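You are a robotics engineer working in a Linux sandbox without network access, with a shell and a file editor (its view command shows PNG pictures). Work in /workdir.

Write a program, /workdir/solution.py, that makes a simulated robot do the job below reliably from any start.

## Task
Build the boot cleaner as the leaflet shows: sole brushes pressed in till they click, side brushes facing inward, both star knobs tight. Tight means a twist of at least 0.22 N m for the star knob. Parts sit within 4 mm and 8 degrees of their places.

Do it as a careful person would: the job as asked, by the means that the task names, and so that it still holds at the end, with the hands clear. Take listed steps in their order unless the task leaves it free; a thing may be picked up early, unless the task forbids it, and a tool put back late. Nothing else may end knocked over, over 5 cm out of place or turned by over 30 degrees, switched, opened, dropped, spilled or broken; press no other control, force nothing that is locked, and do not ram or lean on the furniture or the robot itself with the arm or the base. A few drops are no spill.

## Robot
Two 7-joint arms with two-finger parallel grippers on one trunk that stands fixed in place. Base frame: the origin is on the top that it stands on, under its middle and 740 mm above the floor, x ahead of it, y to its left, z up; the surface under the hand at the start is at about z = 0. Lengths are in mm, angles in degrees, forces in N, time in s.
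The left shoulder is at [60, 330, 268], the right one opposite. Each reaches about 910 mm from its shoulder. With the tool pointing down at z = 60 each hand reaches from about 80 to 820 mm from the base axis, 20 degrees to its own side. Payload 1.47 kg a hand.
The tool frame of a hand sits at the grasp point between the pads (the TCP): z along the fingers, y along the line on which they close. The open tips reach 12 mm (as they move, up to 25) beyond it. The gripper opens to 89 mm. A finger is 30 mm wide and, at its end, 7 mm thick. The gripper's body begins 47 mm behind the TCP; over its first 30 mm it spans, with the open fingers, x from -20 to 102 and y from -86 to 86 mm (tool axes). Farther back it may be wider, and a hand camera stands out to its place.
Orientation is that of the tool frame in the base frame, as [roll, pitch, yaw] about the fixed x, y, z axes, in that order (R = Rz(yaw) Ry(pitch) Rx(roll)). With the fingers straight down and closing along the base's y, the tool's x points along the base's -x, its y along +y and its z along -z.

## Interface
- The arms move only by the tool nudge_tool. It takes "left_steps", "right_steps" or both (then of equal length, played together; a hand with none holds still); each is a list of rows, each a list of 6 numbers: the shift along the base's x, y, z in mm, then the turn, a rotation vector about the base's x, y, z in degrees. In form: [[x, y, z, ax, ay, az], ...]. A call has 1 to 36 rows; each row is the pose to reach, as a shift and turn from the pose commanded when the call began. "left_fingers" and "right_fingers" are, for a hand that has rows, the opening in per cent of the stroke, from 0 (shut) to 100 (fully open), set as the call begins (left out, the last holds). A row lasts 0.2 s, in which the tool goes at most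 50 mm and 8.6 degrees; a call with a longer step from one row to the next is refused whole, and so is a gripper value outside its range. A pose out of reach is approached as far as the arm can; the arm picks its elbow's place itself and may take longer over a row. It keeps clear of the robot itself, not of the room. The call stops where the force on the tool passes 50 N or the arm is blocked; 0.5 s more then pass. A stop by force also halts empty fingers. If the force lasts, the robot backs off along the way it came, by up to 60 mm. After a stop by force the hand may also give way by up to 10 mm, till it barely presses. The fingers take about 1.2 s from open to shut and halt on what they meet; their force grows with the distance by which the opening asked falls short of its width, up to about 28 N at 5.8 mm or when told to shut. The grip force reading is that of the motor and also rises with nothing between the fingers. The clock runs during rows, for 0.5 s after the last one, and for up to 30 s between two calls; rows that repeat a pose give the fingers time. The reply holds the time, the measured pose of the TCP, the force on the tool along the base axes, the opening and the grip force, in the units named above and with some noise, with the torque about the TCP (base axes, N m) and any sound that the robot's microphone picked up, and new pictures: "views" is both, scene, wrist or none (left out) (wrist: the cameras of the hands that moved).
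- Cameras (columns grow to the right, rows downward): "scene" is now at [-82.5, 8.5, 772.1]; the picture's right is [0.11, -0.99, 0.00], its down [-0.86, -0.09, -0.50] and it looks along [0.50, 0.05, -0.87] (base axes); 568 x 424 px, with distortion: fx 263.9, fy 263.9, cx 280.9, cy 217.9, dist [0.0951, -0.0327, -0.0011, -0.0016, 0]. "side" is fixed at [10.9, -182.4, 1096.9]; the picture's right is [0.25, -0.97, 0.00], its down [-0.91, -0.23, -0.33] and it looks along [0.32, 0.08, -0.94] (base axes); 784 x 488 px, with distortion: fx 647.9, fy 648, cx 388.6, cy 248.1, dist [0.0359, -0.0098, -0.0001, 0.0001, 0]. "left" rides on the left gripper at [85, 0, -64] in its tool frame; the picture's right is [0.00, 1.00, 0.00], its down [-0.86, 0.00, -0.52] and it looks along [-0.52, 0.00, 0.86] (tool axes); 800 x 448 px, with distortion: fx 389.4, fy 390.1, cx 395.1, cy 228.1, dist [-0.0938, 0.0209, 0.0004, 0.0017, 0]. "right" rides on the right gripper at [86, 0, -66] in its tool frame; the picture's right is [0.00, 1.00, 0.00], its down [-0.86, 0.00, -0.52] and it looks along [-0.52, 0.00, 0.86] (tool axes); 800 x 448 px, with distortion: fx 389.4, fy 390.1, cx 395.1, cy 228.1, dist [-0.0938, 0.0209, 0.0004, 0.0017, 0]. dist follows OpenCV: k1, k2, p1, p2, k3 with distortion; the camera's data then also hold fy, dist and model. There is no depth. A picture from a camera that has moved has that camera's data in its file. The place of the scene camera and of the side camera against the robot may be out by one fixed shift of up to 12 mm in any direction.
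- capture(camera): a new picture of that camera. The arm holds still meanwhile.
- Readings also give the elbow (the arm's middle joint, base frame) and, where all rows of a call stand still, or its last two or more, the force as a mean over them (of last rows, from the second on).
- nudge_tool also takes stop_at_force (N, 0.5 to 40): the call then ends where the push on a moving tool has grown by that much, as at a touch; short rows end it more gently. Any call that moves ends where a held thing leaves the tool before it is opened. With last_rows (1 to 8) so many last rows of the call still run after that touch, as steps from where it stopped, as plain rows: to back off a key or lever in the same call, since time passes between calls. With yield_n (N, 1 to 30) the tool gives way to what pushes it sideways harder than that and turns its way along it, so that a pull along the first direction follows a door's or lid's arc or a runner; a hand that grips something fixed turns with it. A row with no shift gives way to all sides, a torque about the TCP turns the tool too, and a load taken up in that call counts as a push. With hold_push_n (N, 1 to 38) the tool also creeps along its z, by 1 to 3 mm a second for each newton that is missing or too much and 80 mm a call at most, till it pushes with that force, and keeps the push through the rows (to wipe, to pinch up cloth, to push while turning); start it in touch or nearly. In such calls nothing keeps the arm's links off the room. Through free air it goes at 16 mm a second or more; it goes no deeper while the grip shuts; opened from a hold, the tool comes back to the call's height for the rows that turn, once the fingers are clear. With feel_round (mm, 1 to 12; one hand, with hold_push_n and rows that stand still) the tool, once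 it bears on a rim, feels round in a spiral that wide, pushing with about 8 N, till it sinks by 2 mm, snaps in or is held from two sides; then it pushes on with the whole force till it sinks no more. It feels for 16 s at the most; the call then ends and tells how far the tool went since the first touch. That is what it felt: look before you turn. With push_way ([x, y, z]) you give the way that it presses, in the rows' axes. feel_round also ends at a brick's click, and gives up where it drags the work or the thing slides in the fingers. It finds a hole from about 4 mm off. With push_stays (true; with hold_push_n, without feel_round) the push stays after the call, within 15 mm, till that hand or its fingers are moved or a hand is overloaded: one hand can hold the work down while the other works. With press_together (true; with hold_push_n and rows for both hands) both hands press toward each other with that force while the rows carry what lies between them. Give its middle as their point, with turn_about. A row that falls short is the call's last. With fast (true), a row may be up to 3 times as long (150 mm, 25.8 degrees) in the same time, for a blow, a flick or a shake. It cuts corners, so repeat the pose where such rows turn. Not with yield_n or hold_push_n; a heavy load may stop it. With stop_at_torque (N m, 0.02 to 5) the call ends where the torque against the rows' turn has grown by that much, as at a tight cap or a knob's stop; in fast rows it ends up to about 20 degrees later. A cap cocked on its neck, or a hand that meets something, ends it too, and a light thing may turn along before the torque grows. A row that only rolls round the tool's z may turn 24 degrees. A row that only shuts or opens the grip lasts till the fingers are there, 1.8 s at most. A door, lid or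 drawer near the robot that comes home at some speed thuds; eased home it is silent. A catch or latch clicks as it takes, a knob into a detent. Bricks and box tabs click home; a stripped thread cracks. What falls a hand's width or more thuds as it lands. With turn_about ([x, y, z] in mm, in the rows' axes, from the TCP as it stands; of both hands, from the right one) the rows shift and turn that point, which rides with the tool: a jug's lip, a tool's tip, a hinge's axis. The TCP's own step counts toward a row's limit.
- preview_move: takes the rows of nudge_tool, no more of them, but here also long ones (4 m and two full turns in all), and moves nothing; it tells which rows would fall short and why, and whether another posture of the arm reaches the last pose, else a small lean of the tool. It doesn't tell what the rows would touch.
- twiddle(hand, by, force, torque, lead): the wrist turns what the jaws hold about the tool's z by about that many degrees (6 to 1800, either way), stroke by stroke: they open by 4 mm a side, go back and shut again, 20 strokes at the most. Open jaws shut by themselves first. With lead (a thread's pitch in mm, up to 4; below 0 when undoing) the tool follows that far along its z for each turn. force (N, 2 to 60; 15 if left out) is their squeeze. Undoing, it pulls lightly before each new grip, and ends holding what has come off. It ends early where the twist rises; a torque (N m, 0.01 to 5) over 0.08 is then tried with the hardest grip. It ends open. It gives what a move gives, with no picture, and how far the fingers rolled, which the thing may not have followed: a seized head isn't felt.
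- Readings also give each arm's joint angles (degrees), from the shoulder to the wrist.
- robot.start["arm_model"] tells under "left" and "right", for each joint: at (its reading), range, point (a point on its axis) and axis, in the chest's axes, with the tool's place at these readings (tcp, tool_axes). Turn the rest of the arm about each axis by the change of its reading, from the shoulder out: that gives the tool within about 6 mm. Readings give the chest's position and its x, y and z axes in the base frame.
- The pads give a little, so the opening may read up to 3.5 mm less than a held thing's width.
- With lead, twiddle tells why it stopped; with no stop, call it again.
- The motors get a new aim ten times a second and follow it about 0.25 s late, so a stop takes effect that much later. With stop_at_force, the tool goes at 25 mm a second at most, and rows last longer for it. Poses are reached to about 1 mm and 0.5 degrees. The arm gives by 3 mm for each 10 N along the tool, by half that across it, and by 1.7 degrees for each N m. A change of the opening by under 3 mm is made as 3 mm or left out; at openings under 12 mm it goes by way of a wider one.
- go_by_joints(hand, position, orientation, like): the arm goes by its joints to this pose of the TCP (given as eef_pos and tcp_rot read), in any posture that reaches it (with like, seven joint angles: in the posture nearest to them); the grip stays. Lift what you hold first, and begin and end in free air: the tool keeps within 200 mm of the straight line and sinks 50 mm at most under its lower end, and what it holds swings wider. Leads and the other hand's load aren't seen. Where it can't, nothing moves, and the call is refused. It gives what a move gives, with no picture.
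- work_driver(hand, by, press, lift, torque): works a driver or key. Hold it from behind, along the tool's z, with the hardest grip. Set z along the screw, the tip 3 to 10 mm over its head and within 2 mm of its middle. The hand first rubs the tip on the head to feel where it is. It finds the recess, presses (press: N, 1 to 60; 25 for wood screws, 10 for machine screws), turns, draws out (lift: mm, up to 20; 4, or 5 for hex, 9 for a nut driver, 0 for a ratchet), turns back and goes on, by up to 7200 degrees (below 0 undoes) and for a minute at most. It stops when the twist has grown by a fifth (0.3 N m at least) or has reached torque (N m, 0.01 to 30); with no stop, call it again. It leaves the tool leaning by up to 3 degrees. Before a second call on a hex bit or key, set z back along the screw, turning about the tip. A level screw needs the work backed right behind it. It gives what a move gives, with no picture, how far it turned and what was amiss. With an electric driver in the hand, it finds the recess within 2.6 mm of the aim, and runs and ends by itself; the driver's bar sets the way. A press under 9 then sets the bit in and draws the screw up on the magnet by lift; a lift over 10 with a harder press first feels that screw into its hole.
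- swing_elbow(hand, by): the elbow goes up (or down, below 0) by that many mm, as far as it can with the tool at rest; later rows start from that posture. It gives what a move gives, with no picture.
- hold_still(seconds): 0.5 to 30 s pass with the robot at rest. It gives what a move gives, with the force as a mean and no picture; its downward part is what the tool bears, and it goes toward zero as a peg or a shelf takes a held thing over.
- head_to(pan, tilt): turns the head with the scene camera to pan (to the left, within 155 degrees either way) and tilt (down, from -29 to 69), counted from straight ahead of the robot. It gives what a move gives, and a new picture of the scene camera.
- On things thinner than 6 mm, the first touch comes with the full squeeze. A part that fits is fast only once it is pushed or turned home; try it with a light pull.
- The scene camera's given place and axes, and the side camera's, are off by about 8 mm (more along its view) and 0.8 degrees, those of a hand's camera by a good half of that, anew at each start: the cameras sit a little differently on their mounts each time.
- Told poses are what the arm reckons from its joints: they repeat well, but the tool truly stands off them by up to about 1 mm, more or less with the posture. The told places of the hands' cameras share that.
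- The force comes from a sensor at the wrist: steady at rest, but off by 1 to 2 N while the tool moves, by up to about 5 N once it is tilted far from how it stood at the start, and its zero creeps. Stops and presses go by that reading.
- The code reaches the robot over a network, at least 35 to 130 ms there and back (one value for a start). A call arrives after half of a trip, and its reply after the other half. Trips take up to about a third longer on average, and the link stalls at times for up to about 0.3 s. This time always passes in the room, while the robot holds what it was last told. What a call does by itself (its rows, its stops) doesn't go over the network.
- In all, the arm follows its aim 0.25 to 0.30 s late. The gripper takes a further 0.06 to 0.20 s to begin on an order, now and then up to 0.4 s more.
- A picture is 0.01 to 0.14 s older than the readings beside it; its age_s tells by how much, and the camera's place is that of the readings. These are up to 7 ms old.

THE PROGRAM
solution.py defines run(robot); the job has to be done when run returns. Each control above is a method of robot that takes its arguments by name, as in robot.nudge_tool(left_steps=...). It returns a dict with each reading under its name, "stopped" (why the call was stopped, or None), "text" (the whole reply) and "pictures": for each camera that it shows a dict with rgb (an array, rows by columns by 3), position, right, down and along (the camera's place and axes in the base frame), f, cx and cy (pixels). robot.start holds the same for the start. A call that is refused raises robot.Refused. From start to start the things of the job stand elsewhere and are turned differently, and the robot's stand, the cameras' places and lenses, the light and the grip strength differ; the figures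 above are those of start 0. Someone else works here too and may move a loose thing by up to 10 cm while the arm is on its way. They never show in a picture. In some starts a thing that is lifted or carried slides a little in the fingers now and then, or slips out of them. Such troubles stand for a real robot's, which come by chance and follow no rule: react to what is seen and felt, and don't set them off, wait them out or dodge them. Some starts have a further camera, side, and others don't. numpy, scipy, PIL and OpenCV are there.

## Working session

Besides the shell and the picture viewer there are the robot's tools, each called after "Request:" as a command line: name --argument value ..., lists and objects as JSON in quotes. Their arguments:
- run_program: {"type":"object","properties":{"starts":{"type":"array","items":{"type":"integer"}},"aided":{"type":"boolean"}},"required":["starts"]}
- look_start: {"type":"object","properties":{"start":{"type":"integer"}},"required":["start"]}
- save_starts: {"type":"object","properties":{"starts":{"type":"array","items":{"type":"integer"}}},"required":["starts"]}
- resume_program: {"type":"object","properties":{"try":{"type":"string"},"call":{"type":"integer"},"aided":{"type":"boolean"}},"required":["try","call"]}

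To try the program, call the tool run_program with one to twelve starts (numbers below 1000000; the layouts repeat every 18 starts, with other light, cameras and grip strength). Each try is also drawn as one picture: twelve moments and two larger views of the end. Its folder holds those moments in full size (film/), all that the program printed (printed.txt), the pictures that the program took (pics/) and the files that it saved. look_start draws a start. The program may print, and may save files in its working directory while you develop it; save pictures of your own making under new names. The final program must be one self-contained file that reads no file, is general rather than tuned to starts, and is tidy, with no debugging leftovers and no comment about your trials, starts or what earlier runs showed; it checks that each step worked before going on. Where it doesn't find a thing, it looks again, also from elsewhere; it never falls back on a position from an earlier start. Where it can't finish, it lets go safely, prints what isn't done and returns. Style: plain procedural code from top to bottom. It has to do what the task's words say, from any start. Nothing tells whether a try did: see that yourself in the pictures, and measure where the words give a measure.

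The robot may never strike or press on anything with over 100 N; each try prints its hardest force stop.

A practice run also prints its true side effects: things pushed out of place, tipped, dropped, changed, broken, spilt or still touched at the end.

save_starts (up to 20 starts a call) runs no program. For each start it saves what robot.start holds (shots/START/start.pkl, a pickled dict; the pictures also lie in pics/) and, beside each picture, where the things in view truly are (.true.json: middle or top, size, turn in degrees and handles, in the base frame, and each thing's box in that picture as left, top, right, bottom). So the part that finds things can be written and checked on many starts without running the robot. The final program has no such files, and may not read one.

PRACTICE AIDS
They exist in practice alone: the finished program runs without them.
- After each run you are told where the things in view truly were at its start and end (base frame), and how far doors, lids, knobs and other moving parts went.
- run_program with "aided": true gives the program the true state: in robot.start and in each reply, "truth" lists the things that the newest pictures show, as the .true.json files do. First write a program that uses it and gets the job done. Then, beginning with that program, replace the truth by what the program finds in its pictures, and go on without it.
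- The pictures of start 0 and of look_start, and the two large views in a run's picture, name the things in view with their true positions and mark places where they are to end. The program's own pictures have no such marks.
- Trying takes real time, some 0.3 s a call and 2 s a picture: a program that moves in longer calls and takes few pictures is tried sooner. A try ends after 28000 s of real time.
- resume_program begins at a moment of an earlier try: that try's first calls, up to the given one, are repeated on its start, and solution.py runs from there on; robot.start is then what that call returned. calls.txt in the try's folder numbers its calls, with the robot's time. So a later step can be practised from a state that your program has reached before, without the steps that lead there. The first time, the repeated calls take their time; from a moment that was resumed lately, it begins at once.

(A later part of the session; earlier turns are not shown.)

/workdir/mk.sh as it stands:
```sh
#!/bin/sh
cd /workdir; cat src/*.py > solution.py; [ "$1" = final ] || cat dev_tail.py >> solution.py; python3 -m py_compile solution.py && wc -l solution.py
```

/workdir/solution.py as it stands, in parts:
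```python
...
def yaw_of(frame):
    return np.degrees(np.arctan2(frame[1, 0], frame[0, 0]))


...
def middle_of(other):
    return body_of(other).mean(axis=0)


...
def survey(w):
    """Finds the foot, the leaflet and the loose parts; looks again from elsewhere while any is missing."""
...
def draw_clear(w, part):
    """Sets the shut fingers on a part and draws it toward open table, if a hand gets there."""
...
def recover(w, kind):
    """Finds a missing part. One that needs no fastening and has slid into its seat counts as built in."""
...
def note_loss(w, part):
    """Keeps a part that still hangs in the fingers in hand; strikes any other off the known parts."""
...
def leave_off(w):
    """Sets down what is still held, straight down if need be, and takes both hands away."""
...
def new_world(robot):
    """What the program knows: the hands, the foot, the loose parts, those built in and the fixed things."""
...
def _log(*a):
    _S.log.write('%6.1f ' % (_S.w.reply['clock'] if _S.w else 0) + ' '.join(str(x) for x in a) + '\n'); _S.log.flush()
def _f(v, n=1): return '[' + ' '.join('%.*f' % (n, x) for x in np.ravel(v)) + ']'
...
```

```bash
cd /workdir; cat src/f_see.py
```

```text
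# ---------------------------------------------------------------- getting about

def travel(w, hand, goal, swivel=0, width=None):
    """Raises an empty hand, swings it over by the joints and lowers it to the goal. Tells whether it got there."""
    points, others = hand_points(max(opening(w, hand), width or 0)), obstacles(w) + w.trunk
    for floor in (165, 245, 325):
        start, end = (waypoint(w, hand, tool, floor) for tool in (w.aim[hand], goal))
        angles = posture(w, hand, end, swivel)
        if angles is None:
            continue
        if width is not None or apart(start, w.aim[hand])[0] > 3:
            move(w, hand, start, width=width)
        path = (forward(w, hand, between)[0] for between in np.linspace(joints(w, hand), angles, 16))
        if min(room(carry(tool, points), others) for tool in path) < (15 if floor < 300 else 0):
            continue
        if swing(w, hand, end, angles) and in_reach(w, hand, goal):
            return apart(end, goal)[0] < 1 or move(w, hand, goal, step=30)
    return False


def ways_to(w, goal):
    """Ways to carry the held part to above the goal, the best first: just clear of the things, and off the trunk."""
    hand, start = w.hand, w.aim[w.hand]
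    ends = [posture(w, hand, tool, w.swivel) for tool in (start, goal)]
    if ends[1] is None:
        return []
    ends[0] = joints(w, hand) if ends[0] is None else ends[0]
    coarse = [forward(w, hand, angles)[0] for angles in np.linspace(*ends, 9)]
    count = int(max(sum(map(apart, coarse, coarse[1:])) / [22, 7.5])) + 2
    direct = [forward(w, hand, angles)[0] for angles in np.linspace(*ends, count)]
    aside = np.cross(goal[:3, 3] - start[:3, 3], [0, 0, 1])
    aside /= max(np.linalg.norm(aside), 200)
    tops, points, ways = skyline(obstacles(w)), hand_points(w.held.width, w.held), []
    held = carry(w.held.grip, filling(w.held.solids))
    for bulge in (0, 50, -50, 100, -100, 150, -150):
        bows = bulge * np.sin(np.linspace(0, np.pi, count))
        path = [clear_of(tops, pose(*aside * bow) @ tool, points) for tool, bow in zip(direct, bows)]
        heights = np.array([start[2, 3]] + [tool[2, 3] for tool in path] + [goal[2, 3]])
        heights = np.minimum(np.maximum.accumulate(heights)[2:], np.maximum.accumulate(heights[::-1])[:1:-1])
        path = [at_height(tool, z) for tool, z in zip(path, heights)]
        gaps = np.array([room(carry(tool, held), w.trunk) for tool in path])
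        if gaps.min() > min(25, gaps[0] - 3, gaps[-1] - 3):
            ways.append((heights.mean() + abs(bulge) / 6 + 3 * (40 - gaps.min()), path))
    return [path for _, path in sorted(ways, key=first)]


def haul(w, goal):
    """Carries the held part to the goal, if there is a way that the arm can go. Tells whether it got there."""
    for path in ways_to(w, goal):
        if in_reach(w, w.hand, *path, goal):
            return move(w, w.hand, *path, step=36) and move(w, w.hand, goal, step=5, stop_at_force=15)
    return False


def park(w, hand):
    """Brings a hand to its own side, out of the other's way. Tells whether it is there."""
    side = HANDS[hand]
    goal = pose(260, 700 * side, 380, 60 * side) @ FLIP
    return apart(w.aim[hand], goal)[0] < 20 or travel(w, hand, goal)


def use(w, hand):
    """Makes this the hand that works, and parks the other one."""
    w.hand = hand
    if not park(w, other_hand(hand)):
        raise Trouble(f"the {other_hand(hand)} hand can't get out of the way")


# ---------------------------------------------------------------- looking

FLAT = (10, 10, 0, 0, 0, 10)  # the slack of a thing that stands on something known
FREE = (5, 5, 3, 5, 5, 5)
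HINT = 0.28  # the likeness from which a place is worth a closer look
SURVEYS = (  # x, y, yaw and pitch of the left hand; the right hand mirrors them
    ((380, 470, -90, 28), (500, 380, 0, 28), (330, 260, 90, 28), (250, 130, 0, 20), (480, 60, -90, 28)),
    ((260, 560, 60, 24), (520, 480, -60, 28), (560, 200, 70, 30), (280, 340, -20, 14), (330, 40, -70, 24)),
)


def look(w):
    w.reply = {**w.reply, **w.robot.capture(camera=w.hand)}
    return make_view(w, w.hand, w.reply["pictures"][w.hand])


def look_from(w, hand, goals):
    """A picture from each of these poses that the hand gets to, with its fingers shut."""
    use(w, hand)
    return [look(w) for goal in goals if travel(w, hand, goal, width=0 if opening(w, hand) > 1 else None)]


def look_round(w, places):
    """Pictures of the table from above, by both hands."""
    views = []
    for hand in (w.hand, other_hand(w.hand)):
        side = HANDS[hand]
        views += look_from(w, hand, [pose(x, y * side, 390, yaw * side) @ FLIP @ pose(pitch=pitch)
                                     for x, y, yaw, pitch in places])
    return views


def look_about(w, spot):
    """Slanting pictures of a point over the table, from several sides."""
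    views, place, points = [], pose(*spot), hand_points(0)
    for hand in sorted(HANDS, key=lambda name: abs(bearing_of(w, name, place)[1] - 380) + 60 * (name != w.hand)):
        last, bearing = -np.inf, bearing_of(w, hand, place)[0]
        for turn, pitch in itertools.product(range(-150, 181, 30), (-10, 5, 20)):
            tool = place @ pose(yaw=bearing + turn) @ FLIP @ pose(pitch=pitch) @ pose(15, 0, -205)
            if turn > last + 60 and space_for(w, tool, points, obstacles(w)) > 30 and reaches(w, hand, [tool], 0):
                seen = look_from(w, hand, [tool])
                views, last = views + seen, turn if seen else last
        if len(views) > 2:
            break
    return views


def best_fit(w, views, starts, solids, slack, reaches=(6, 4, 3, 2), others=()):
    return max((fit(w, views, start, solids, slack, reaches, others) for start in starts), key=second)


def settle(w, views, kind, frame, others=(), slack=FLAT):
    """Fits a part that lies as the frame tells, from about where it is."""
    nudges = {"star knob": [pose(yaw=turn) for turn in (-20, 0, 20)],
              "sole brush": [pose(x, yaw=turn) for x in (-4, 0, 4) for turn in (-2, 2)]}.get(kind, [pose()])
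    return best_fit(w, views, [frame @ nudge for nudge in nudges], SHAPES[kind], slack, (8, 5, 3, 2), others)


def calibrate(w, hand, views):
    """Looks at the foot from several sides, and fits its place together with the camera's seat on the hand."""
    views += look_from(w, hand, [pose(*w.foot.frame[:2, 3], height, yaw * HANDS[hand]) @ FLIP @ pose(pitch=10)
                                 for height, yaw in ((290, -130), (190, -130), (190, -40), (190, 50), (290, 80))])
    own = [view for view in views if view.hand == hand]
    frame, _ = fit(w, own, w.foot.frame, [PLATE], FLAT, (30, 15, 8, 5), name="green", calibrate=True)
    frame, _ = best_fit(w, own, [frame, frame @ pose(-13, yaw=180)], FOOT, FLAT, (4, 3))
    w.foot.frame, share = fit(w, own, frame, FOOT, FLAT, (4, 3, 2, 2), calibrate=True)
    if share < 0.55:
        raise Trouble(f"the {hand} hand's pictures of the foot don't agree")
    w.calibrated.add(hand)
    for view in own:
        blank_robot(w, view)


def list_parts(w, views, least):
    """Finds the parts as they are laid out, by their edges and likeness. Tells whether none is missing."""
    for view in views if "leaflet" in w.fixed else ():
        blank_out(w, view, w.fixed["leaflet"].frame, SHAPES["leaflet"], 3)
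    w.loose = []
    for kind, data in PARTS.items():
        in_rest, found = kind == "mud bar", []
        for likeness, frame in find(w, views, "rest" if in_rest else kind, len(data.seats) + 2):
            frame, share = settle(w, views, kind, raised(frame, 6 * in_rest))
            if likeness > HINT and share + likeness / 2 > least:
                found.append((share + likeness / 2, thing(kind, frame)))
        w.loose += [part for _, part in sorted(found, key=first)[-len(data.seats):]]
        if in_rest and found:
            w.fixed["rest"] = thing("rest", at_height(w.loose[-1].frame, 0))
    ys = [part.frame[1, 3] for part in w.loose] + list(w.stretch)
    w.stretch = min(ys), max(ys)
    return len(w.loose) == sum(len(data.seats) for data in PARTS.values())


def survey(w):
    """Finds the foot, the leaflet and the loose parts; looks again from elsewhere while any is missing."""
    views = []
    for hand in HANDS:
        move(w, hand, at_height(w.aim[hand], 400))
    for places, least in zip(SURVEYS, (0.8, 0.66)):
        views += look_round(w, places)
        likeness, frame = find(w, views, "leaflet")[0]
        if likeness > 0.45:
            w.fixed["leaflet"] = thing("leaflet", frame)
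        if w.foot is None:
            likeness, frame = find(w, views, "foot")[0]
            if likeness < 0.6:
                continue
            w.foot = thing("foot", frame)
            for hand in (w.hand, other_hand(w.hand)):
                calibrate(w, hand, views)
        if list_parts(w, views, least):
            break
    if w.foot is None:
        raise Trouble("the foot isn't to be seen")
    learn_colours(w, views)


def around(frame, by):
    x, y = frame[:2, 3]
    return x - by, x + by, y - by, y + by


def is_known(w, kind, frame, but=None):
    """Whether another part of the kind is known to be at this frame."""
    return any(other is not but and other.kind == kind and np.linalg.norm((other.frame - frame)[:2, 3]) < 20
               for other in w.loose + seated(w))


def as_it_lies(w, views, kind, frame):
    """The part at this frame. If it all but sits in a free seat or stands on the table, it is set there exactly."""
    if kind == "mud bar" and frame[2, 2] < 0:
        frame = frame @ pose(z=45, roll=180)
    ends, limit = ([[0, 0, 0], [0, 0, 24]], 8) if kind == "star knob" else (corners(SHAPES[kind][0]), 5)
    for place in free_places(w, kind, every=True) + [None]:
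        exact = at_height(level(frame), 0) if place is None else w.foot.frame @ place
        if np.linalg.norm(carry(exact, ends) - carry(frame, ends), axis=1).max() < limit:
            exact = level(frame) if kind == "star knob" and place is not None else exact
            return thing(kind, settle(w, views, kind, exact, obstacles(w))[0], place=place)
    lowest = lowest_of(kind, frame)
    return thing(kind, raised(frame, -lowest * (lowest < 3)), exact=False)


def edges_explained(w, views, frame, solids):
    """At how many places of the pictures a clear edge lies on an edge of the solids."""
    matches = [match_edges(view, eye_of(w, view), frame, solids, obstacles(w), 2, view.colour) for view in views]
    return sum(len(np.unique(match.pixels[(abs(match.offsets) < 1.2) & (match.clarity > 0.4)] // 4, axis=0))
               for match in matches)


def identify(w, views, kind, area):
    """The best guess at a part of the kind that lies in an area and isn't known yet, as (certainty, part)."""
    if not views:
        return 0, None
    others, solids, skin, clues = obstacles(w), SHAPES[kind], skin_of(kind), [clues_in(w, view) for view in views]
    fits = [settle(w, views, kind, frame, others, FREE) for frame in likely_frames(clues, skin, area)]
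    frames, shares = map(np.array, zip(*fits))
    odds = support(clues, skin, frames @ pose(*skin.middle))
    edges = np.array([edges_explained(w, views, frame, solids) for frame in frames])
    sunk = [max(1.5, -room(carry(frame, filling(solids, 6)), others), -lowest_of(kind, frame)) for frame in frames]
    best = np.argmax(shares + edges / (edges.max() + 1) + 0.8 * odds - 0.04 * np.array(sunk))
    return shares[best] * odds[best], as_it_lies(w, views, kind, frames[best])


def search(w, kind, spot):
    """Finds a missing part: looks round the spot where it last was, then all over the table; and closer at a guess."""
    for places in (None, *SURVEYS):
        if places:
            certainty, part = identify(w, look_round(w, places), kind, TABLE)
            spot = middle_of(part) if certainty > 0.03 else None
        for least in (0.3, 0.3) if places else (0.9, 0.3, 0.3):
            if spot is None:
                break
            views = look_about(w, spot)
            if len(views) > 2 and np.linalg.norm(spot - w.foot.frame[:3, 3]) < 220:
                locate_foot(w, views)
            certainty, part = identify(w, views, kind, around(pose(*spot), 200))
            if certainty > least and np.linalg.norm((middle_of(part) - spot)[:2]) < 110:
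                return part
            spot = middle_of(part) if certainty > 0.03 else None
    raise Trouble(f"a {kind} isn't to be found")


def see_part(w, part):
    """Finds an upright part again in a picture from above it, and notes where it is now. Tells whether it is there."""
    view, kind, others = look(w), part.kind, obstacles(w, part)
    frame, share = settle(w, [view], kind, part.frame, others)
    found = [frame for likeness, frame in find(w, [view], kind, 3, around(part.frame, 130), part.frame[2, 3])
             if likeness > 0.5 and not is_known(w, kind, frame, part)]
    nearest = min(found, key=lambda frame: apart(frame, part.frame)[0], default=None)
    if nearest is not None:
        again = settle(w, [view], kind, nearest, others)
        frame, share = again if apart(nearest, frame)[0] > 8 or again[1] > share else (frame, share)
    if share < 0.35:
        return False
    part.frame = min((frame @ pose(yaw=turn) for turn in turns_of(kind)), key=lambda frame: apart(frame, part.frame)[1])
    return True


def see_between(w, part, grasp):
    """Measures how a part sits between the shut pads, which have squared it up, and notes its edges in the picture.

    Tells how well the picture shows the part there.
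    """
    view, grip = look(w), inv(grasp.tool)
    grip[[0, 2], 3] = (inv(view.tool) @ part.frame)[[0, 2], 3]
    slack = (3, 3, 0, 0, 0, 10) if part.kind == "star knob" else (3, 1, 0, 0, 0, 0)
    starts = [view.tool @ pose(x) @ grip for x in (0, -2, 2, -4, 4, -6, 6)]
    frame, share = best_fit(w, [view], starts, part.solids, slack)
    grip[0, 3] = (inv(view.tool) @ frame)[0, 3] if share > 0.35 else grip[0, 3]
    part.marks = match_edges(view, eye_of(w, view), frame, part.solids, (), 3, view.colour)
    shown = view.free > 0
    if part.kind == "sole brush" and not grasp.side:
        blank_out(w, view, frame, [box(-62, 62, -15, 15, 37, 38)], 1)
    part.marks.bristles = shown & (view.free == 0)
    part.marks.grain = grain(view)[part.marks.bristles]
    part.grip, part.width, part.side = grip, opening(w, w.hand), grasp.side
    return share


def grain(view):
    grey = np.log(view.colour.mean(axis=2) + 0.04)
    return grey - cv2.GaussianBlur(grey, (0, 0), 4)


def grip_holds(view, marks):
    """Whether the held part's edges, along and across it, and its bristles show where they did when it was taken."""
    offsets = find_edges(view.colour, marks.pixels, marks.normals, 6)[0]
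    clear, across = marks.clarity > 0.4, abs(marks.normals[:, 1]) > 0.7
    if any(np.median(abs(offsets[group])) > 2.5 for group in (clear & across, clear & ~across) if group.sum() > 2):
        return False
    now, shifts = grain(view), itertools.product(range(-2, 3), repeat=2)
    return not marks.bristles.any() or any(
        np.corrcoef(marks.grain, np.roll(now, shift, (0, 1))[marks.bristles])[0, 1] > 0.45 for shift in shifts)


def see_foot(w, view):
    """Measures the foot's place, past what is held and what is built onto it. Tells whether it was there."""
    blank_out(w, view, view.tool @ w.held.grip, w.held.solids, 15)
    frame, share = fit(w, [view], w.foot.frame, FOOT, (5, 5, 0, 0, 0, 0), (9, 6, 4, 3, 2),
                       seated(w) + surroundings(w))
    if share > 0.48:
        w.foot.frame = frame
    return share > 0.48


def locate_foot(w, views):
    """Notes where the foot is now, if the pictures show it: by its plate and by the last long part built on."""
    old, fits = w.foot.frame, []
    marks = [("foot", pose())] + [(kind, place) for kind, place in w.built if kind != "star knob"][-1:]
    for kind, place in marks:
        for _, found in find(w, views, kind, 2, around(old @ place, 150), place[2, 3]):
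            starts = [found @ turn @ inv(place) for turn in (pose(), pose(-13 * (kind == "foot"), yaw=180))]
            start = min(starts, key=lambda frame: apart(frame, old)[1])
            others = [thing(its_kind, start @ its_place) for its_kind, its_place in w.built]
            fits.append(fit(w, views, start, FOOT, FLAT, (14, 9, 6, 4, 3, 2), others))
    frame, share = max(fits, key=second)
    if share > 0.55:
        w.foot.frame = frame


def find_foot_again(w):
    """Looks for the foot from higher up, with the part in hand. Tells whether it has been moved."""
    views, old, above = [], w.foot.frame, raised(w.aim[w.hand], 140)
    for goal in (above, above @ pose(yaw=40), above @ pose(yaw=-40)):
        if in_reach(w, w.hand, goal) and move(w, w.hand, goal, step=30):
            views.append(look(w))
            blank_out(w, views[-1], views[-1].tool @ w.held.grip, w.held.solids, 15)
    if views:
        locate_foot(w, views)
    return apart(old, w.foot.frame)[0] > 4


def see_seated(w, part, place):
    """Whether a picture shows the part in its place on the foot."""
    view, frame = look(w), w.foot.frame @ place
    starts = [frame @ pose(yaw=turn) for turn in ((-20, 0, 20) if part.kind == "star knob" else (0,))]
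    found, share = best_fit(w, [view], starts, part.solids, (3, 3, 1, 0, 0, 10), (8, 5, 3, 2), obstacles(w, part))
    return share > 0.5 and apart(found, frame)[0] < 4
```

```bash
cd /workdir; cat src/g_steps.py; cat dev_tail.py inj_tail.py dbg_tail.py
```

```text
# ---------------------------------------------------------------- the steps

# Shifts of the tool at which to try a seat, nearest first. The camera is less sure along the tool's x.
SEARCH = sorted(((1.8 * (column + row % 2 / 2), 1.3 * row) for column in range(-3, 4) for row in range(-2, 3)),
                key=lambda shift: np.hypot(shift[0] / 1.4, shift[1]))[:23]


def set_fingers(w, width):
    move(w, w.hand, w.aim[w.hand], width=width)


def close_on(w, part, grasp, width, leeway=0):
    """Feels its way in along the fingers and grips. Tells whether the part is held.

    With no leeway, the fingers must get all the way in, and the part must be as wide as it should.
    """
    hand, tool = w.hand, part.frame @ grasp.tool
    if not in_reach(w, hand, tool):
        return False
    there = move(w, hand, tool, step=5, stop_at_force=5)
    if not there and apart(w.aim[hand], tool)[0] < leeway:
        there = move(w, hand, w.aim[hand] @ pose(z=-1 - tips_gain(width, grasp.width)))
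    if there:
        set_fingers(w, 0)
        if opening(w, hand) > 4 and abs(opening(w, hand) - grasp.width) < 3.5 + 2 * leeway:
            if see_between(w, part, grasp) > 0.35 or leeway:
                return True
        set_fingers(w, width)
    move(w, hand, tool @ BACK, step=20)
    return False


def take(w, plan):
    """Looks at a part from above and grips it. Tells whether the hand now holds it."""
    part, grasp, expected = plan.part, plan.grasp, plan.part.frame
    use(w, plan.hand)
    w.failed.append(((plan.hand, plan.swivel), expected @ grasp.tool))
    if not travel(w, w.hand, expected @ grasp.tool @ BACK, plan.swivel, plan.width):
        return False
    if part.exact:
        if not see_part(w, part):
            raise Lost(part, "isn't where it was")
        if part.kind == "mud bar" and expected[2, 3] > 3:
            w.fixed["rest"].frame = at_height(part.frame, 0)
        if part.kind == "star knob":
            grasp.tool = pose(yaw=yaw_of(expected) - yaw_of(part.frame)) @ grasp.tool
        if np.any(apart(expected @ grasp.tool, part.frame @ grasp.tool) > [12, 8]):
            w.failed.pop()
            return False
    if close_on(w, part, grasp, plan.width, 0 if part.exact else 8):
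        w.held, w.swivel, w.misses = part, plan.swivel, 0
        w.failed.pop()
        return True
    w.misses += 1
    if not part.exact or w.misses > 1:
        raise Lost(part, "couldn't be gripped as it lies")
    return False


def draw_clear(w, part):
    """Sets the shut fingers on a part and draws it toward open table, if a hand gets there."""
    for hand, tool, shift in drags_for(w, part):
        use(w, hand)
        if travel(w, hand, raised(tool, HOVER), width=0) and in_reach(w, hand, tool, pose(*shift) @ tool):
            move(w, hand, raised(tool, 15), step=20, stop_at_force=10)
            if not move(w, hand, raised(tool, -np.ptp(body_of(part)[:, 2]) - 3), step=3, stop_at_force=4):
                move(w, hand, pose(*shift) @ w.aim[hand], step=5, hold_push_n=6)
            move(w, hand, raised(w.aim[hand], HOVER), step=20)
            part.frame, w.misses = pose(*shift) @ part.frame, 0
            raise Lost(part, "had to be drawn clear")


def let_go(w, width, back):
    """Opens the fingers and draws them back along their length."""
    w.held = None
    set_fingers(w, min(width, FULL_OPENING))
    move(w, w.hand, w.aim[w.hand] @ pose(z=-back), step=20)


def put_down(w):
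    """Sets the held part down on a free spot of the table."""
    part = w.held
    spots = itertools.islice(spots_for(w), 25)
    frame = next((spot for spot in spots if haul(w, raised(spot @ inv(part.grip), 25))), None)
    if frame is None:
        raise Trouble(f"the {part.kind} can't be brought to a free spot")
    move(w, w.hand, raised(frame @ inv(part.grip), -8), step=3, stop_at_force=5)
    let_go(w, part.width + 16, HOVER)
    part.frame, part.place = frame, None
    if not part.exact:
        raise Lost(part, "has been set down for a new look")
    part.frame = at_height(level(frame), 0)


def hand_over(w):
    """Passes the held part to the other hand, which takes it a quarter turn nearer to its top. Tells whether it did."""
    part, giver, taker = w.held, w.hand, other_hand(w.hand)
    grasp = grasp_on(part.kind, part.side - 90 * np.sign(part.side), 180 * (part.grip[0, 0] > 0),
                     max(PARTS[part.kind].offset, 25))
    meetings = itertools.islice(meetings_for(w, grasp), 12)
    if not any(haul(w, frame @ inv(part.grip)) for frame in meetings) or not grip_holds(look(w), part.marks):
        return False
    tool, width, release = part.frame @ grasp.tool, min(grasp.width + 30, FULL_OPENING), part.width + 20
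    w.hand, w.held = taker, None
    passed = travel(w, taker, tool @ BACK, width=width) and close_on(w, part, grasp, width, 3)
    w.hand = giver
    if passed:
        let_go(w, release, HOVER)
    else:
        w.failed.append(((taker, 0), tool))
    w.held, w.swivel = part, 0
    use(w, taker if passed else giver)
    return passed


def underside(w):
    """The height of the held part over the foot's underside."""
    return (tool_pose(w, w.hand) @ w.held.grip)[2, 3]


def takes_thread(w):
    """Turns the held knob a little under a light push. Tells whether it then holds against a light pull."""
    grip = w.held.grip
    move(w, w.hand, w.aim[w.hand] @ grip @ pose(yaw=-45) @ inv(grip), hold_push_n=4)
    return not move(w, w.hand, raised(tool_pose(w, w.hand), 4), step=1, stop_at_force=3.5)


def lower_into(w, place):
    """Lowers the held part into its place on the foot, by sight and touch. Tells whether it went in."""
    part, data = w.held, PARTS[w.held.kind]

    def tool_at(height, shift):
        return w.foot.frame @ at_height(place, height) @ inv(part.grip) @ pose(*shift)

    for number, shift in enumerate(SEARCH):
        move(w, w.hand, tool_at(min(data.entry + 4, underside(w)), shift), step=6)
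        for height, step, force in ((data.entry - 6, 1.5, 4), (data.bottom + 10, 5, 16), (data.bottom - 4, 1.5, 7)):
            if height < underside(w) and not move(w, w.hand, tool_at(height, shift), step=step, stop_at_force=force):
                break
        if underside(w) < data.bottom + data.leeway and (part.kind != "star knob" or takes_thread(w)):
            return True
        blocked = number > 1 and data.bottom + 10 < underside(w) < data.entry - 45
        move(w, w.hand, raised(w.aim[w.hand], 5), step=5)
        if blocked or number % 2 == 0 and not grip_holds(look(w), part.marks):
            break
    part.exact = False
    return False


def feel_top(w, top):
    """Lowers the shut fingers onto a level frame till they touch. Tells by how much higher they did."""
    touch = raised(top, tip_length(0)) @ FLIP
    move(w, w.hand, raised(touch, 14), step=8, width=0)
    move(w, w.hand, raised(touch, -8), step=3, stop_at_force=4)
    return tool_pose(w, w.hand)[2, 3] - touch[2, 3]


def press_home(w, place):
    """Presses on a sole brush's bristles with the shut fingers. Tells whether it clicked."""
    turn = 180 * (abs(wrap(yaw_of(w.aim[w.hand]) - yaw_of(w.foot.frame @ place))) > 90)
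    for along, force in ((0, 26), (0, 38), (35, 38), (-35, 38)):
        if w.clicked:
            break
        feel_top(w, w.foot.frame @ place @ pose(along, 0, 38, turn))
        take_reply(w, w.hand, w.robot.nudge_tool(**{w.hand + "_steps": [[0] * 6] * 8}, hold_push_n=force))
        move(w, w.hand, raised(w.aim[w.hand], 30), step=10)
    return w.clicked


def tighten(w):
    """Screws the held knob down its rod till the twist rises, and lets go. Tells whether it is tight on the cover."""
    knob, start = level(tool_pose(w, w.hand) @ w.held.grip), tool_pose(w, w.hand)
    w.held = None
    for _ in range(6):
        take_reply(w, w.hand, w.robot.twiddle(hand=w.hand, by=1800, lead=1.25, torque=0.4))
        tight = "torque" in (w.reply["stopped"] or "")
        if tight or opening(w, w.hand) < 20:
            break
        shift = start[:3, 3] - w.aim[w.hand][:3, 3] + [0, 0, KNOB_DOWN + 2 - knob[2, 3]]
        move(w, w.hand, pose(*shift) @ w.aim[w.hand], step=3, stop_at_force=8)
    let_go(w, PARTS["star knob"].release, 40)
    gap = feel_top(w, pose(*knob[:2, 3], KNOB_DOWN + 24, yaw_of(w.aim[w.hand])))
    move(w, w.hand, raised(w.aim[w.hand], 30), step=10)
    return tight and abs(gap) < 2.5


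def make_fast(w, place):
    """Lets go of the part in its seat, presses or screws it home, and checks it."""
    part = w.held
    if part.kind == "star knob":
        done, place = tighten(w), at_height(place, KNOB_DOWN)
    else:
        let_go(w, PARTS[part.kind].release, 50)
        done = press_home(w, place) if part.kind == "sole brush" else see_seated(w, part, place)
    if not done:
        raise Lost(part, "isn't fast in its seat")
    w.loose = [other for other in w.loose if other is not part]
    w.built.append((part.kind, place))
    w.failed.clear()


def build_in(w):
    """Carries the held part to a free seat and fits it there. If it doesn't go in, it stays in the hand."""
    part, above = w.held, max(PARTS[w.held.kind].entry, 45) + 18
    for _ in range(3):
        places = seats_for(w, w.hand, part, part.grip, w.swivel)
        place = next((at for at in places if haul(w, w.foot.frame @ at_height(at, above) @ inv(part.grip))), None)
        if place is None or not grip_holds(view := look(w), part.marks):
            return
        if see_foot(w, view) or not find_foot_again(w):
            w.clicked = False
            if lower_into(w, place):
                make_fast(w, place)
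            return


def fetch(w, kind):
    """Takes a part of the kind, those that lie on the foot first, and builds it in if the grip allows."""
    parts = [part for part in w.loose if part.kind == kind]
    parts = [part for part in parts if room(body_of(part), [w.foot] + seated(w)) < 8] or parts
    plan = choose_grasp(w, parts)
    part = plan.part if plan else parts[0]
    if part.place is None and (not plan or w.misses > 1 or plan.cramped and lowest_of(kind, part.frame) < 3):
        draw_clear(w, part)
    if plan is None:
        raise Trouble(f"no hand can take a {kind}")
    if not take(w, plan):
        return
    if kind == "star knob" and part.place is not None:
        return make_fast(w, part.place)
    while part.side and not plan.swivel and hand_over(w):
        plan.direct = kind == "mud bar" and not part.side
    if plan.direct:
        build_in(w)


def recover(w, kind):
    """Finds a missing part. One that needs no fastening and has slid into its seat counts as built in."""
    part = search(w, kind, w.last_seen)
    if part.place is not None and kind not in ("sole brush", "star knob"):
        w.built.append((kind, part.place))
    else:
        w.loose.append(part)


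def note_loss(w, part):
    """Keeps a part that still hangs in the fingers in hand; strikes any other off the known parts."""
    if w.held:
        w.held = None
        set_fingers(w, 0)
        if opening(w, w.hand) > 4:
            w.held, part.width, part.grip = part, opening(w, w.hand), pose(z=8) @ part.grip
            return
    w.loose = [other for other in w.loose if other is not part]
    w.last_seen = np.append(middle_of(part)[:2], 35)


def build(w, kind):
    """Builds in all parts of a kind, whatever becomes of them on the way."""
    for _ in range(20 + 10 * len(PARTS[kind].seats)):
        if not free_seats(w, kind):
            return
        try:
            if w.held:
                put_down(w)
            elif sum(part.kind == kind for part in w.loose) < len(free_seats(w, kind)):
                recover(w, kind)
            else:
                fetch(w, kind)
        except Lost as lost:
            print(f"The {kind} {lost.args[1]}.")
            note_loss(w, lost.args[0])
    raise Trouble(f"a {kind} won't go into its place")


def leave_off(w):
    """Sets down what is still held, straight down if need be, and takes both hands away."""
    with suppress(Trouble, w.robot.Refused):
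        if w.held:
            put_down(w)
    with suppress(Trouble, w.robot.Refused):
        if w.held:
            move(w, w.hand, at_height(w.aim[w.hand], 20), step=4, stop_at_force=5)
            let_go(w, w.held.width + 16, HOVER)
    w.held = None
    for hand in (w.hand, other_hand(w.hand)):
        with suppress(w.robot.Refused):
            park(w, hand)


def new_world(robot):
    """What the program knows: the hands, the foot, the loose parts, those built in and the fixed things."""
    w = SimpleNamespace(robot=robot, reply=robot.start, hand="left", swivel=0, held=None, clicked=False, foot=None,
                        loose=[], built=[], fixed={}, failed=[], misses=0, last_seen=None, stretch=(-300, 300),
                        colours=None, calibrated=set(), mount={hand: np.eye(4) for hand in HANDS})
    w.aim = {hand: tool_pose(w, hand) for hand in HANDS}
    w.trunk = [thing("head's post", pose())] + [thing("arm's base", pose(*shoulder(w, hand))) for hand in HANDS]
    return w


def run(robot):
    w = new_world(robot)
    try:
        survey(w)
        for kind in PARTS:
            build(w, kind)
    except (Trouble, robot.Refused) as trouble:
        print(f"Stopped, since {trouble}.")
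    leave_off(w)
    missing = [f"{len(free_seats(w, kind))} {kind}" for kind in PARTS if free_seats(w, kind)]
    print(f"Not built in: {', '.join(missing)}." if missing else "The boot cleaner is built.")


# ======== development only
import pickle as _pk, time as _tm, traceback as _tb, inspect as _insp
_S = SimpleNamespace(w=None, log=open('log.txt', 'w'), shots=[], t0=_tm.time(), share=0, states=[])
def _log(*a):
    _S.log.write('%6.1f ' % (_S.w.reply['clock'] if _S.w else 0) + ' '.join(str(x) for x in a) + '\n'); _S.log.flush()
def _f(v, n=1): return '[' + ' '.join('%.*f' % (n, x) for x in np.ravel(v)) + ']'
def _d(a, b): return _f(difference(np.eye(4), inv(a) @ b), 1)
def _wrap(name, after=None, before=None):
    inner = globals()[name]
    def outer(*a, **k):
        if a and isinstance(a[0], SimpleNamespace) and hasattr(a[0], 'robot'): _S.w = a[0]
        b = before(*a, **k) if before else None
        try: r = inner(*a, **k)
        except Exception as e:
            if not getattr(e, 'logged', 0): _log(name, 'RAISED', type(e).__name__, e.args[-1] if e.args else ''); e.logged = 1
            raise
        if after: after(r, b, *a, **k)
        return r
    globals()[name] = outer
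def _state(w):
    return _pk.dumps({k: v for k, v in vars(w).items() if k not in ('robot', 'reply', 'trunk', 'colours')})
def _after_look(v, b, w):
    p = dict(v.picture); p['rgb'] = cv2.imencode('.png', p['rgb'])[1]
    tag = [f.name for f in _tb.extract_stack() if f.name not in ('outer', '_after_look', '<listcomp>')][-1]
    _S.shots.append(dict(hand=v.hand, tag=tag, pic=p, reply={k: x for k, x in w.reply.items() if k not in ('pictures', 'text')},
        mount=dict(w.mount), foot=w.foot and w.foot.frame, built=list(w.built), held=w.held and (w.held.kind, w.held.grip), loose=[(p.kind, p.frame) for p in w.loose], fixed={k: t.frame for k, t in w.fixed.items()}))
    note = ''
    if w.held and 'truth' in w.reply and w.held.grip is not None:
        F = v.tool @ w.held.grip; top = max(s.high[2] for s in w.held.solids)
        c = carry(F, [0, 13 * (w.held.kind == 'side brush'), top / 2]); zs = carry(F, np.vstack([corners(s) for s in w.held.solids]))[:, 2]
        ts = [t for t in w.reply['truth'] if t['name'] == w.held.kind]
        if ts:
            t = min(ts, key=lambda t: np.linalg.norm(np.subtract(t['centre'], c)))
            note = 'TRUE-held ' + _f(F[:3, :3].T @ (t['centre'] - c)) + ' z ' + _f(np.subtract(t['foot_top_z'], [zs.min(), zs.max()]))
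    if tag not in ('look_from', 'see_between', 'close_on') or w.built and tag == 'look_from': _log('  look', len(_S.shots) - 1, tag, note)
_wrap('look', _after_look)
def _before_reply(w, hand, reply, aim=None):
    heard = reply['text'][reply['text'].index('heard'):][:60].replace('\n', ' ') if 'heard' in reply['text'] else ''
    r, p, y = reply[hand + '_tcp_rot']; m = pose(*reply[hand + '_eef_pos'], y, p, r)
    e = difference(aim, m) if aim is not None else np.zeros(6)
    if reply['stopped'] or heard or aim is None or np.linalg.norm(e[:3]) > 2.5:
        st = (reply['stopped'] or ''); st = 'F' if 'force on the tool changed' in st else st[st.find(':') + 1:][:50]
        _log('    reply', hand[0], _f(m[:3, 3]), 'err', _f(e[:3], 0), 'F', _f(reply[hand + '_wrist_force'], 0), 'o', reply[hand + '_opening'], st, heard[:14], 'u %.1f' % (m @ w.held.grip)[2, 3] if w.held and hand == w.hand else '')
_wrap('take_reply', before=_before_reply)
_wrap('take', before=lambda w, p: _log('PLAN', p.part.kind, _f(p.part.frame[:3, 3], 0), 'tilt %.0f' % tilt_of(p.part.frame), p.hand, p.swivel, 'w', p.width, 'side', p.grasp.side, 'direct' if p.direct else 'via', 'cramped' * bool(p.cramped)))
_wrap('put_down', before=lambda w: _log('PUT DOWN'), after=lambda r, b, w: _log(' put down at', _f(tool_pose(w, w.hand)[:3, 3], 0)))
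_wrap('hand_over', lambda r, b, w: _log('HANDED', r))
_wrap('travel', lambda r, b, w, h, g, *a, **k: r or _log('  travel', r, h, _f(g[:3, 3], 0)))
_wrap('haul', lambda r, b, w, g: _log('  haul', r, _f(g[:3, 3], 0)))
_wrap('swing', lambda r, b, *a: r or _log('  swing refused'))
_wrap('in_reach', lambda r, b, w, h, *g: r or _log('  reach', r, h, _f(g[-1][:3, 3], 0), len(g)))
_wrap('close_on', lambda r, b, w, p, g, *a: _log(' close_on', r, _d(inv(g.tool), p.grip) if r else '', '%.2f' % _S.share))
_wrap('fit', lambda r, b, *a, **k: setattr(_S, 'share', r[1]))
_wrap('best_fit', lambda r, b, *a, **k: (setattr(_S, 'share', r[1]), setattr(_S, 'frame', r[0])))
_wrap('see_part', lambda r, b, w, p: _log('  see_part', r, _d(b, p.frame), '%.2f' % _S.share), lambda w, p: p.frame)
def _gh(r, b, v, marks):
    o = find_edges(v.colour, marks.pixels, marks.normals, 6)[0]; a = abs(marks.normals[:, 1]) > 0.7; c = marks.clarity > 0.4
    _log('  grip_holds', r, *['%d:%.1f' % (len(g), np.median(abs(g)) if len(g) else 0) for g in (o[a & c], o[~a & c])])
_wrap('grip_holds', _gh)
_wrap('see_foot', lambda r, b, w, v: _log('  see_foot', r, _d(b, w.foot.frame), '%.2f' % _S.share), lambda w, v: w.foot.frame)
_wrap('see_seated', lambda r, b, w, p, pl: _log('  see_seated', r, _d(w.foot.frame @ pl, _S.frame), '%.2f' % _S.share))
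_wrap('identify', lambda r, b, w, v, k, *a: _log('  identify', k, len(v), '%.2f' % r[0], r[1] and (_f([*r[1].frame[:3, 3], yaw_of(r[1].frame), tilt_of(r[1].frame)], 0), r[1].exact, r[1].place is not None)))
_wrap('draw_clear', lambda r, b, w, p: _log(' no drag possible'), lambda w, p: _log('DRAG', p.kind, _f(middle_of(p), 0)))
_wrap('feel_top', lambda r, b, *a: _log('  feel_top %.1f' % r))
_wrap('locate_foot', lambda r, b, w, v: _log('  locate_foot', _d(b, w.foot.frame), '%.2f' % _S.share), lambda w, v: w.foot.frame)
_wrap('takes_thread', lambda r, b, w: _log('  takes_thread', r))
_wrap('find_foot_again', lambda r, b, w: _log('  FOOT AGAIN', r, '%.2f' % _S.share))
_wrap('lower_into', lambda r, b, w, p: _log(' lower_into', r, '%.1f' % underside(w), _f(p[:2, 3], 0)))
_wrap('press_home', lambda r, b, *a: _log(' press_home', r))
_wrap('tighten', lambda r, b, *a: _log(' tighten', r))
_wrap('calibrate', lambda r, b, w, h, v: _log('calib', h, _d(np.eye(4), w.mount[h]), _f([*w.foot.frame[:2, 3], yaw_of(w.foot.frame)]), '%.2f' % _S.share))
_wrap('list_parts', lambda r, b, w, v, l: _log('parts', r, *[p.kind[:4] + _f([*p.frame[:2, 3], yaw_of(p.frame)], 0) for p in w.loose]))
def _mark(w, *a): _S.states.append((w.reply['clock'], _state(w))); _log('state', len(_S.states) - 1)
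_wrap('fetch', before=_mark); _wrap('search', before=_mark)
def _truth(r, b, w, v, k, *a):
    r = r[1]
    seen = {tuple(t['centre']): t for s in _S.shots[-len(v):] for t in s['reply'].get('truth', []) if t['name'] == k} if v else {}
    if r:
        P = np.vstack([corners(q) for q in r.solids]); m = carry(r.frame, (P.min(0) + P.max(0)) / 2)
        t = min(seen.values(), key=lambda t: np.linalg.norm(t['centre'][:2] - m[:2]), default=None)
        _log('    TRUTH mine', _f(m, 0), 'true', t and (t['centre'], t['yaw'], t['tilt']))
    else: _log('    TRUTH', [(t['centre'], t['tilt']) for t in seen.values()])
_wrap('identify', _truth)
_run = run
def run(robot):
    try: _run(robot)
    finally:
        st = {k: v for k, v in robot.start.items() if k not in ('pictures', 'truth', 'text')}
        _pk.dump(dict(start=st, shots=_S.shots, truth=[], states=_S.states, colours=_S.w and _S.w.colours), open('data.pkl', 'wb'))
        print('pictures', len(_S.shots), 'real s', round(_tm.time() - _S.t0), 'cpu', round(_tm.process_time()))

# ======== development only: own drops, to exercise the recovery
_P = {'sole brush': 0.25, 'mud bar': 0.5, 'side brush': 0.4, 'rain cover': 0.4, 'star knob': 0.6}
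_build_in = build_in
def build_in(w):
    if not hasattr(_S, 'rng'): _S.rng, _S.drops = np.random.default_rng(int(abs(w.foot.frame[:2, 3] @ [1000, 77]))), {}
    part = w.held
    if _S.drops.get(part.kind, 0) < 2 and _S.rng.random() < _P[part.kind]:
        for place in seats_for(w, w.hand, part, part.grip, w.swivel):
            goal = w.foot.frame @ at_height(place, max(PARTS[part.kind].entry, 45) + 18) @ inv(part.grip)
            for path in ways_to(w, goal)[:1]:
                if in_reach(w, w.hand, *path, goal):
                    _S.drops[part.kind] = _S.drops.get(part.kind, 0) + 1
                    n = int(len(path) * _S.rng.uniform(0.45, 1.0)) + 1
                    move(w, w.hand, *path[:n], step=36)
                    tip = raised(w.aim[w.hand], 15) @ pose(pitch=_S.rng.uniform(-12, 12), roll=_S.rng.uniform(-15, 15))
                    move(w, w.hand, tip)
                    _log('INJECTED DROP', part.kind, _f(part.frame[:3, 3], 0))
                    w.held = None; move(w, w.hand, raised(tip, 5), width=part.width + 25); move(w, w.hand, raised(tip, 40))
                    w.held = part
                    raise Lost(part, 'was dropped on purpose')
    _build_in(w)

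import pickle
def resume_world(robot,name,state):
    d=pickle.load(open('/workdir/runs/%s/data.pkl'%name,'rb'))
    robot.start.setdefault('arm_model',d['start']['arm_model'])
    w=new_world(robot); vars(w).update(pickle.loads(d['states'][state][1]))
    w.reply=robot.hold_still(seconds=0.5); w.aim={h:tool_pose(w,h) for h in HANDS}
    return w,d
def run(robot):
    w,d=resume_world(robot,'022_start33',2)
    w.hand='left'; w.swivel=168; T=w.aim['left']; print(joints(w,'left'),T[:3,3],yaw_of(T))
    part=[p for p in w.loose if p.kind=='sole brush'][0]; part.grip=inv(T)@part.frame; part.width=42; w.held=part
    def pv(name,*goals):
        rows=rows_of(T,poses_along(T,goals,30)); rows=rows[::-(len(rows)//36+1)][::-1]
        t=robot.preview_move(left_steps=rows)['text']; print(name,len(rows),t[:500] if 'fall short' in t else 'ok')
    for place in seats_for(w,'left',part,part.grip,168):
        g=w.foot.frame@at_height(place,63)@inv(part.grip); P=ways_to(w,g)[0]
        print([ (*t[:3,3].round(),round(yaw_of(t))) for t in P[::4]])
        pv('seat',*P,g)
    U=raised(T,30)
    pv('up',U); pv('up100',raised(T,100)); pv('out',U,pose(100,60)@U); pv('fwd',U,pose(150,0)@U); pv('in',U,pose(150,-150)@U); pv('in2',U,pose(150,-300)@U)
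```

```bash
cd /workdir; cp -r src src_v4a; cat > drag_tail.py <<'EOF'

def _test(robot):
    w = new_world(robot)
    survey(w)
    for kind in ("rain cover", "sole brush", "star knob", "side brush"):
        part = [p for p in w.loose if p.kind == kind][0]
        was = part.frame
        _log("BEFORE", kind, _f(middle_of(part)), _f(yaw_of(was)))
        try:
            draw_clear(w, part)
        except Lost as lost:
            _log("AIM", _f(middle_of(part)))
            note_loss(w, part)
            recover(w, kind)
            _log("AFTER", _f(middle_of(w.loose[-1])), _f(yaw_of(w.loose[-1].frame)), w.loose[-1].exact)
    leave_off(w)
_run = _test
EOF
./mk.sh; cat drag_tail.py >> solution.py
```

```text
1765 solution.py
```

Request:
run_program --starts '[44,45]' --aided true

```text
start 44: the program ran to its end; ended at 263 s after 161 calls; force stops 0; side effects: none; picture: runs/025_start44/film.png
truly, at the start (base frame, mm): boot cleaner foot middle [373.0, 112.0, 55.0], turned -92.0 degrees; side brush middle [638.0, 299.0, 43.0], turned 15.0 degrees; rain cover middle [169.0, -24.0, 8.0], turned -11.0 degrees; side brush middle [435.0, -153.0, 43.0], turned -16.0 degrees; rain cover middle [204.0, 331.0, 8.0], turned 81.0 degrees; mud bar middle [535.0, 225.0, 29.0], turned -99.0 degrees; sole brush middle [184.0, 474.0, 19.0], turned 118.0 degrees; sole brush middle [422.0, 409.0, 19.0], turned -118.0 degrees; sole brush middle [297.0, -181.0, 19.0], turned -41.0 degrees; star knob middle [310.0, 483.0, 12.0], turned -171.0 degrees; star knob middle [194.0, 261.0, 12.0], turned 71.0 degrees; slotted rest middle [535.0, 225.0, 9.0], turned -99.0 degrees; boot cleaner leaflet middle [633.0, -181.0, 133.0], turned -96.0 degrees
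truly, at the end (base frame, mm): boot cleaner foot middle [373.0, 112.0, 55.0], turned -92.0 degrees; side brush middle [638.0, 299.0, 43.0], turned 15.0 degrees; rain cover middle [169.0, -24.0, 8.0], turned -11.0 degrees; side brush middle [425.0, -217.0, 43.0], turned -18.0 degrees; rain cover middle [273.0, 331.0, 8.0], turned 81.0 degrees; mud bar middle [535.0, 225.0, 29.0], turned -99.0 degrees; sole brush middle [217.0, 533.0, 19.0], turned 118.0 degrees; sole brush middle [422.0, 409.0, 19.0], turned -118.0 degrees; sole brush middle [297.0, -181.0, 19.0], turned -41.0 degrees; star knob middle [310.0, 483.0, 12.0], turned -171.0 degrees; star knob middle [181.0, 247.0, 14.0], turned 55.0 degrees
pictures 36 real s 491 cpu 83

start 45: the program ran to its end; ended at 256 s after 164 calls; force stops 0; side effects: none; picture: runs/025_start45/film.png
truly, at the start (base frame, mm): boot cleaner foot middle [347.0, -41.0, 55.0], turned -101.0 degrees; side brush middle [605.0, 135.0, 43.0], turned 114.0 degrees; rain cover middle [309.0, -279.0, 8.0], turned 23.0 degrees; side brush middle [474.0, -282.0, 43.0], turned -179.0 degrees; rain cover middle [136.0, -74.0, 8.0], turned 108.0 degrees; mud bar middle [511.0, -39.0, 29.0], turned -102.0 degrees; sole brush middle [286.0, 161.0, 19.0], turned -87.0 degrees; sole brush middle [278.0, 317.0, 19.0], turned 38.0 degrees; sole brush middle [415.0, -416.0, 19.0], turned -111.0 degrees; star knob middle [183.0, 38.0, 12.0], turned -173.0 degrees; star knob middle [107.0, -159.0, 12.0], turned -13.0 degrees; slotted rest middle [511.0, -39.0, 9.0], turned -102.0 degrees; boot cleaner leaflet middle [655.0, -371.0, 133.0], turned -91.0 degrees
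truly, at the end (base frame, mm): boot cleaner foot middle [347.0, -41.0, 55.0], turned -101.0 degrees; side brush middle [550.0, 154.0, 43.0], turned 114.0 degrees; rain cover middle [258.0, -322.0, 8.0], turned 22.0 degrees; side brush middle [474.0, -282.0, 43.0], turned -179.0 degrees; rain cover middle [136.0, -74.0, 8.0], turned 108.0 degrees; mud bar middle [511.0, -39.0, 29.0], turned -102.0 degrees; sole brush middle [286.0, 161.0, 19.0], turned -87.0 degrees; sole brush middle [282.0, 309.0, 19.0], turned 38.0 degrees; sole brush middle [415.0, -416.0, 19.0], turned -111.0 degrees; star knob middle [114.0, 39.0, 12.0], turned -172.0 degrees; star knob middle [107.0, -159.0, 12.0], turned -13.0 degrees
pictures 35 real s 484 cpu 80
```

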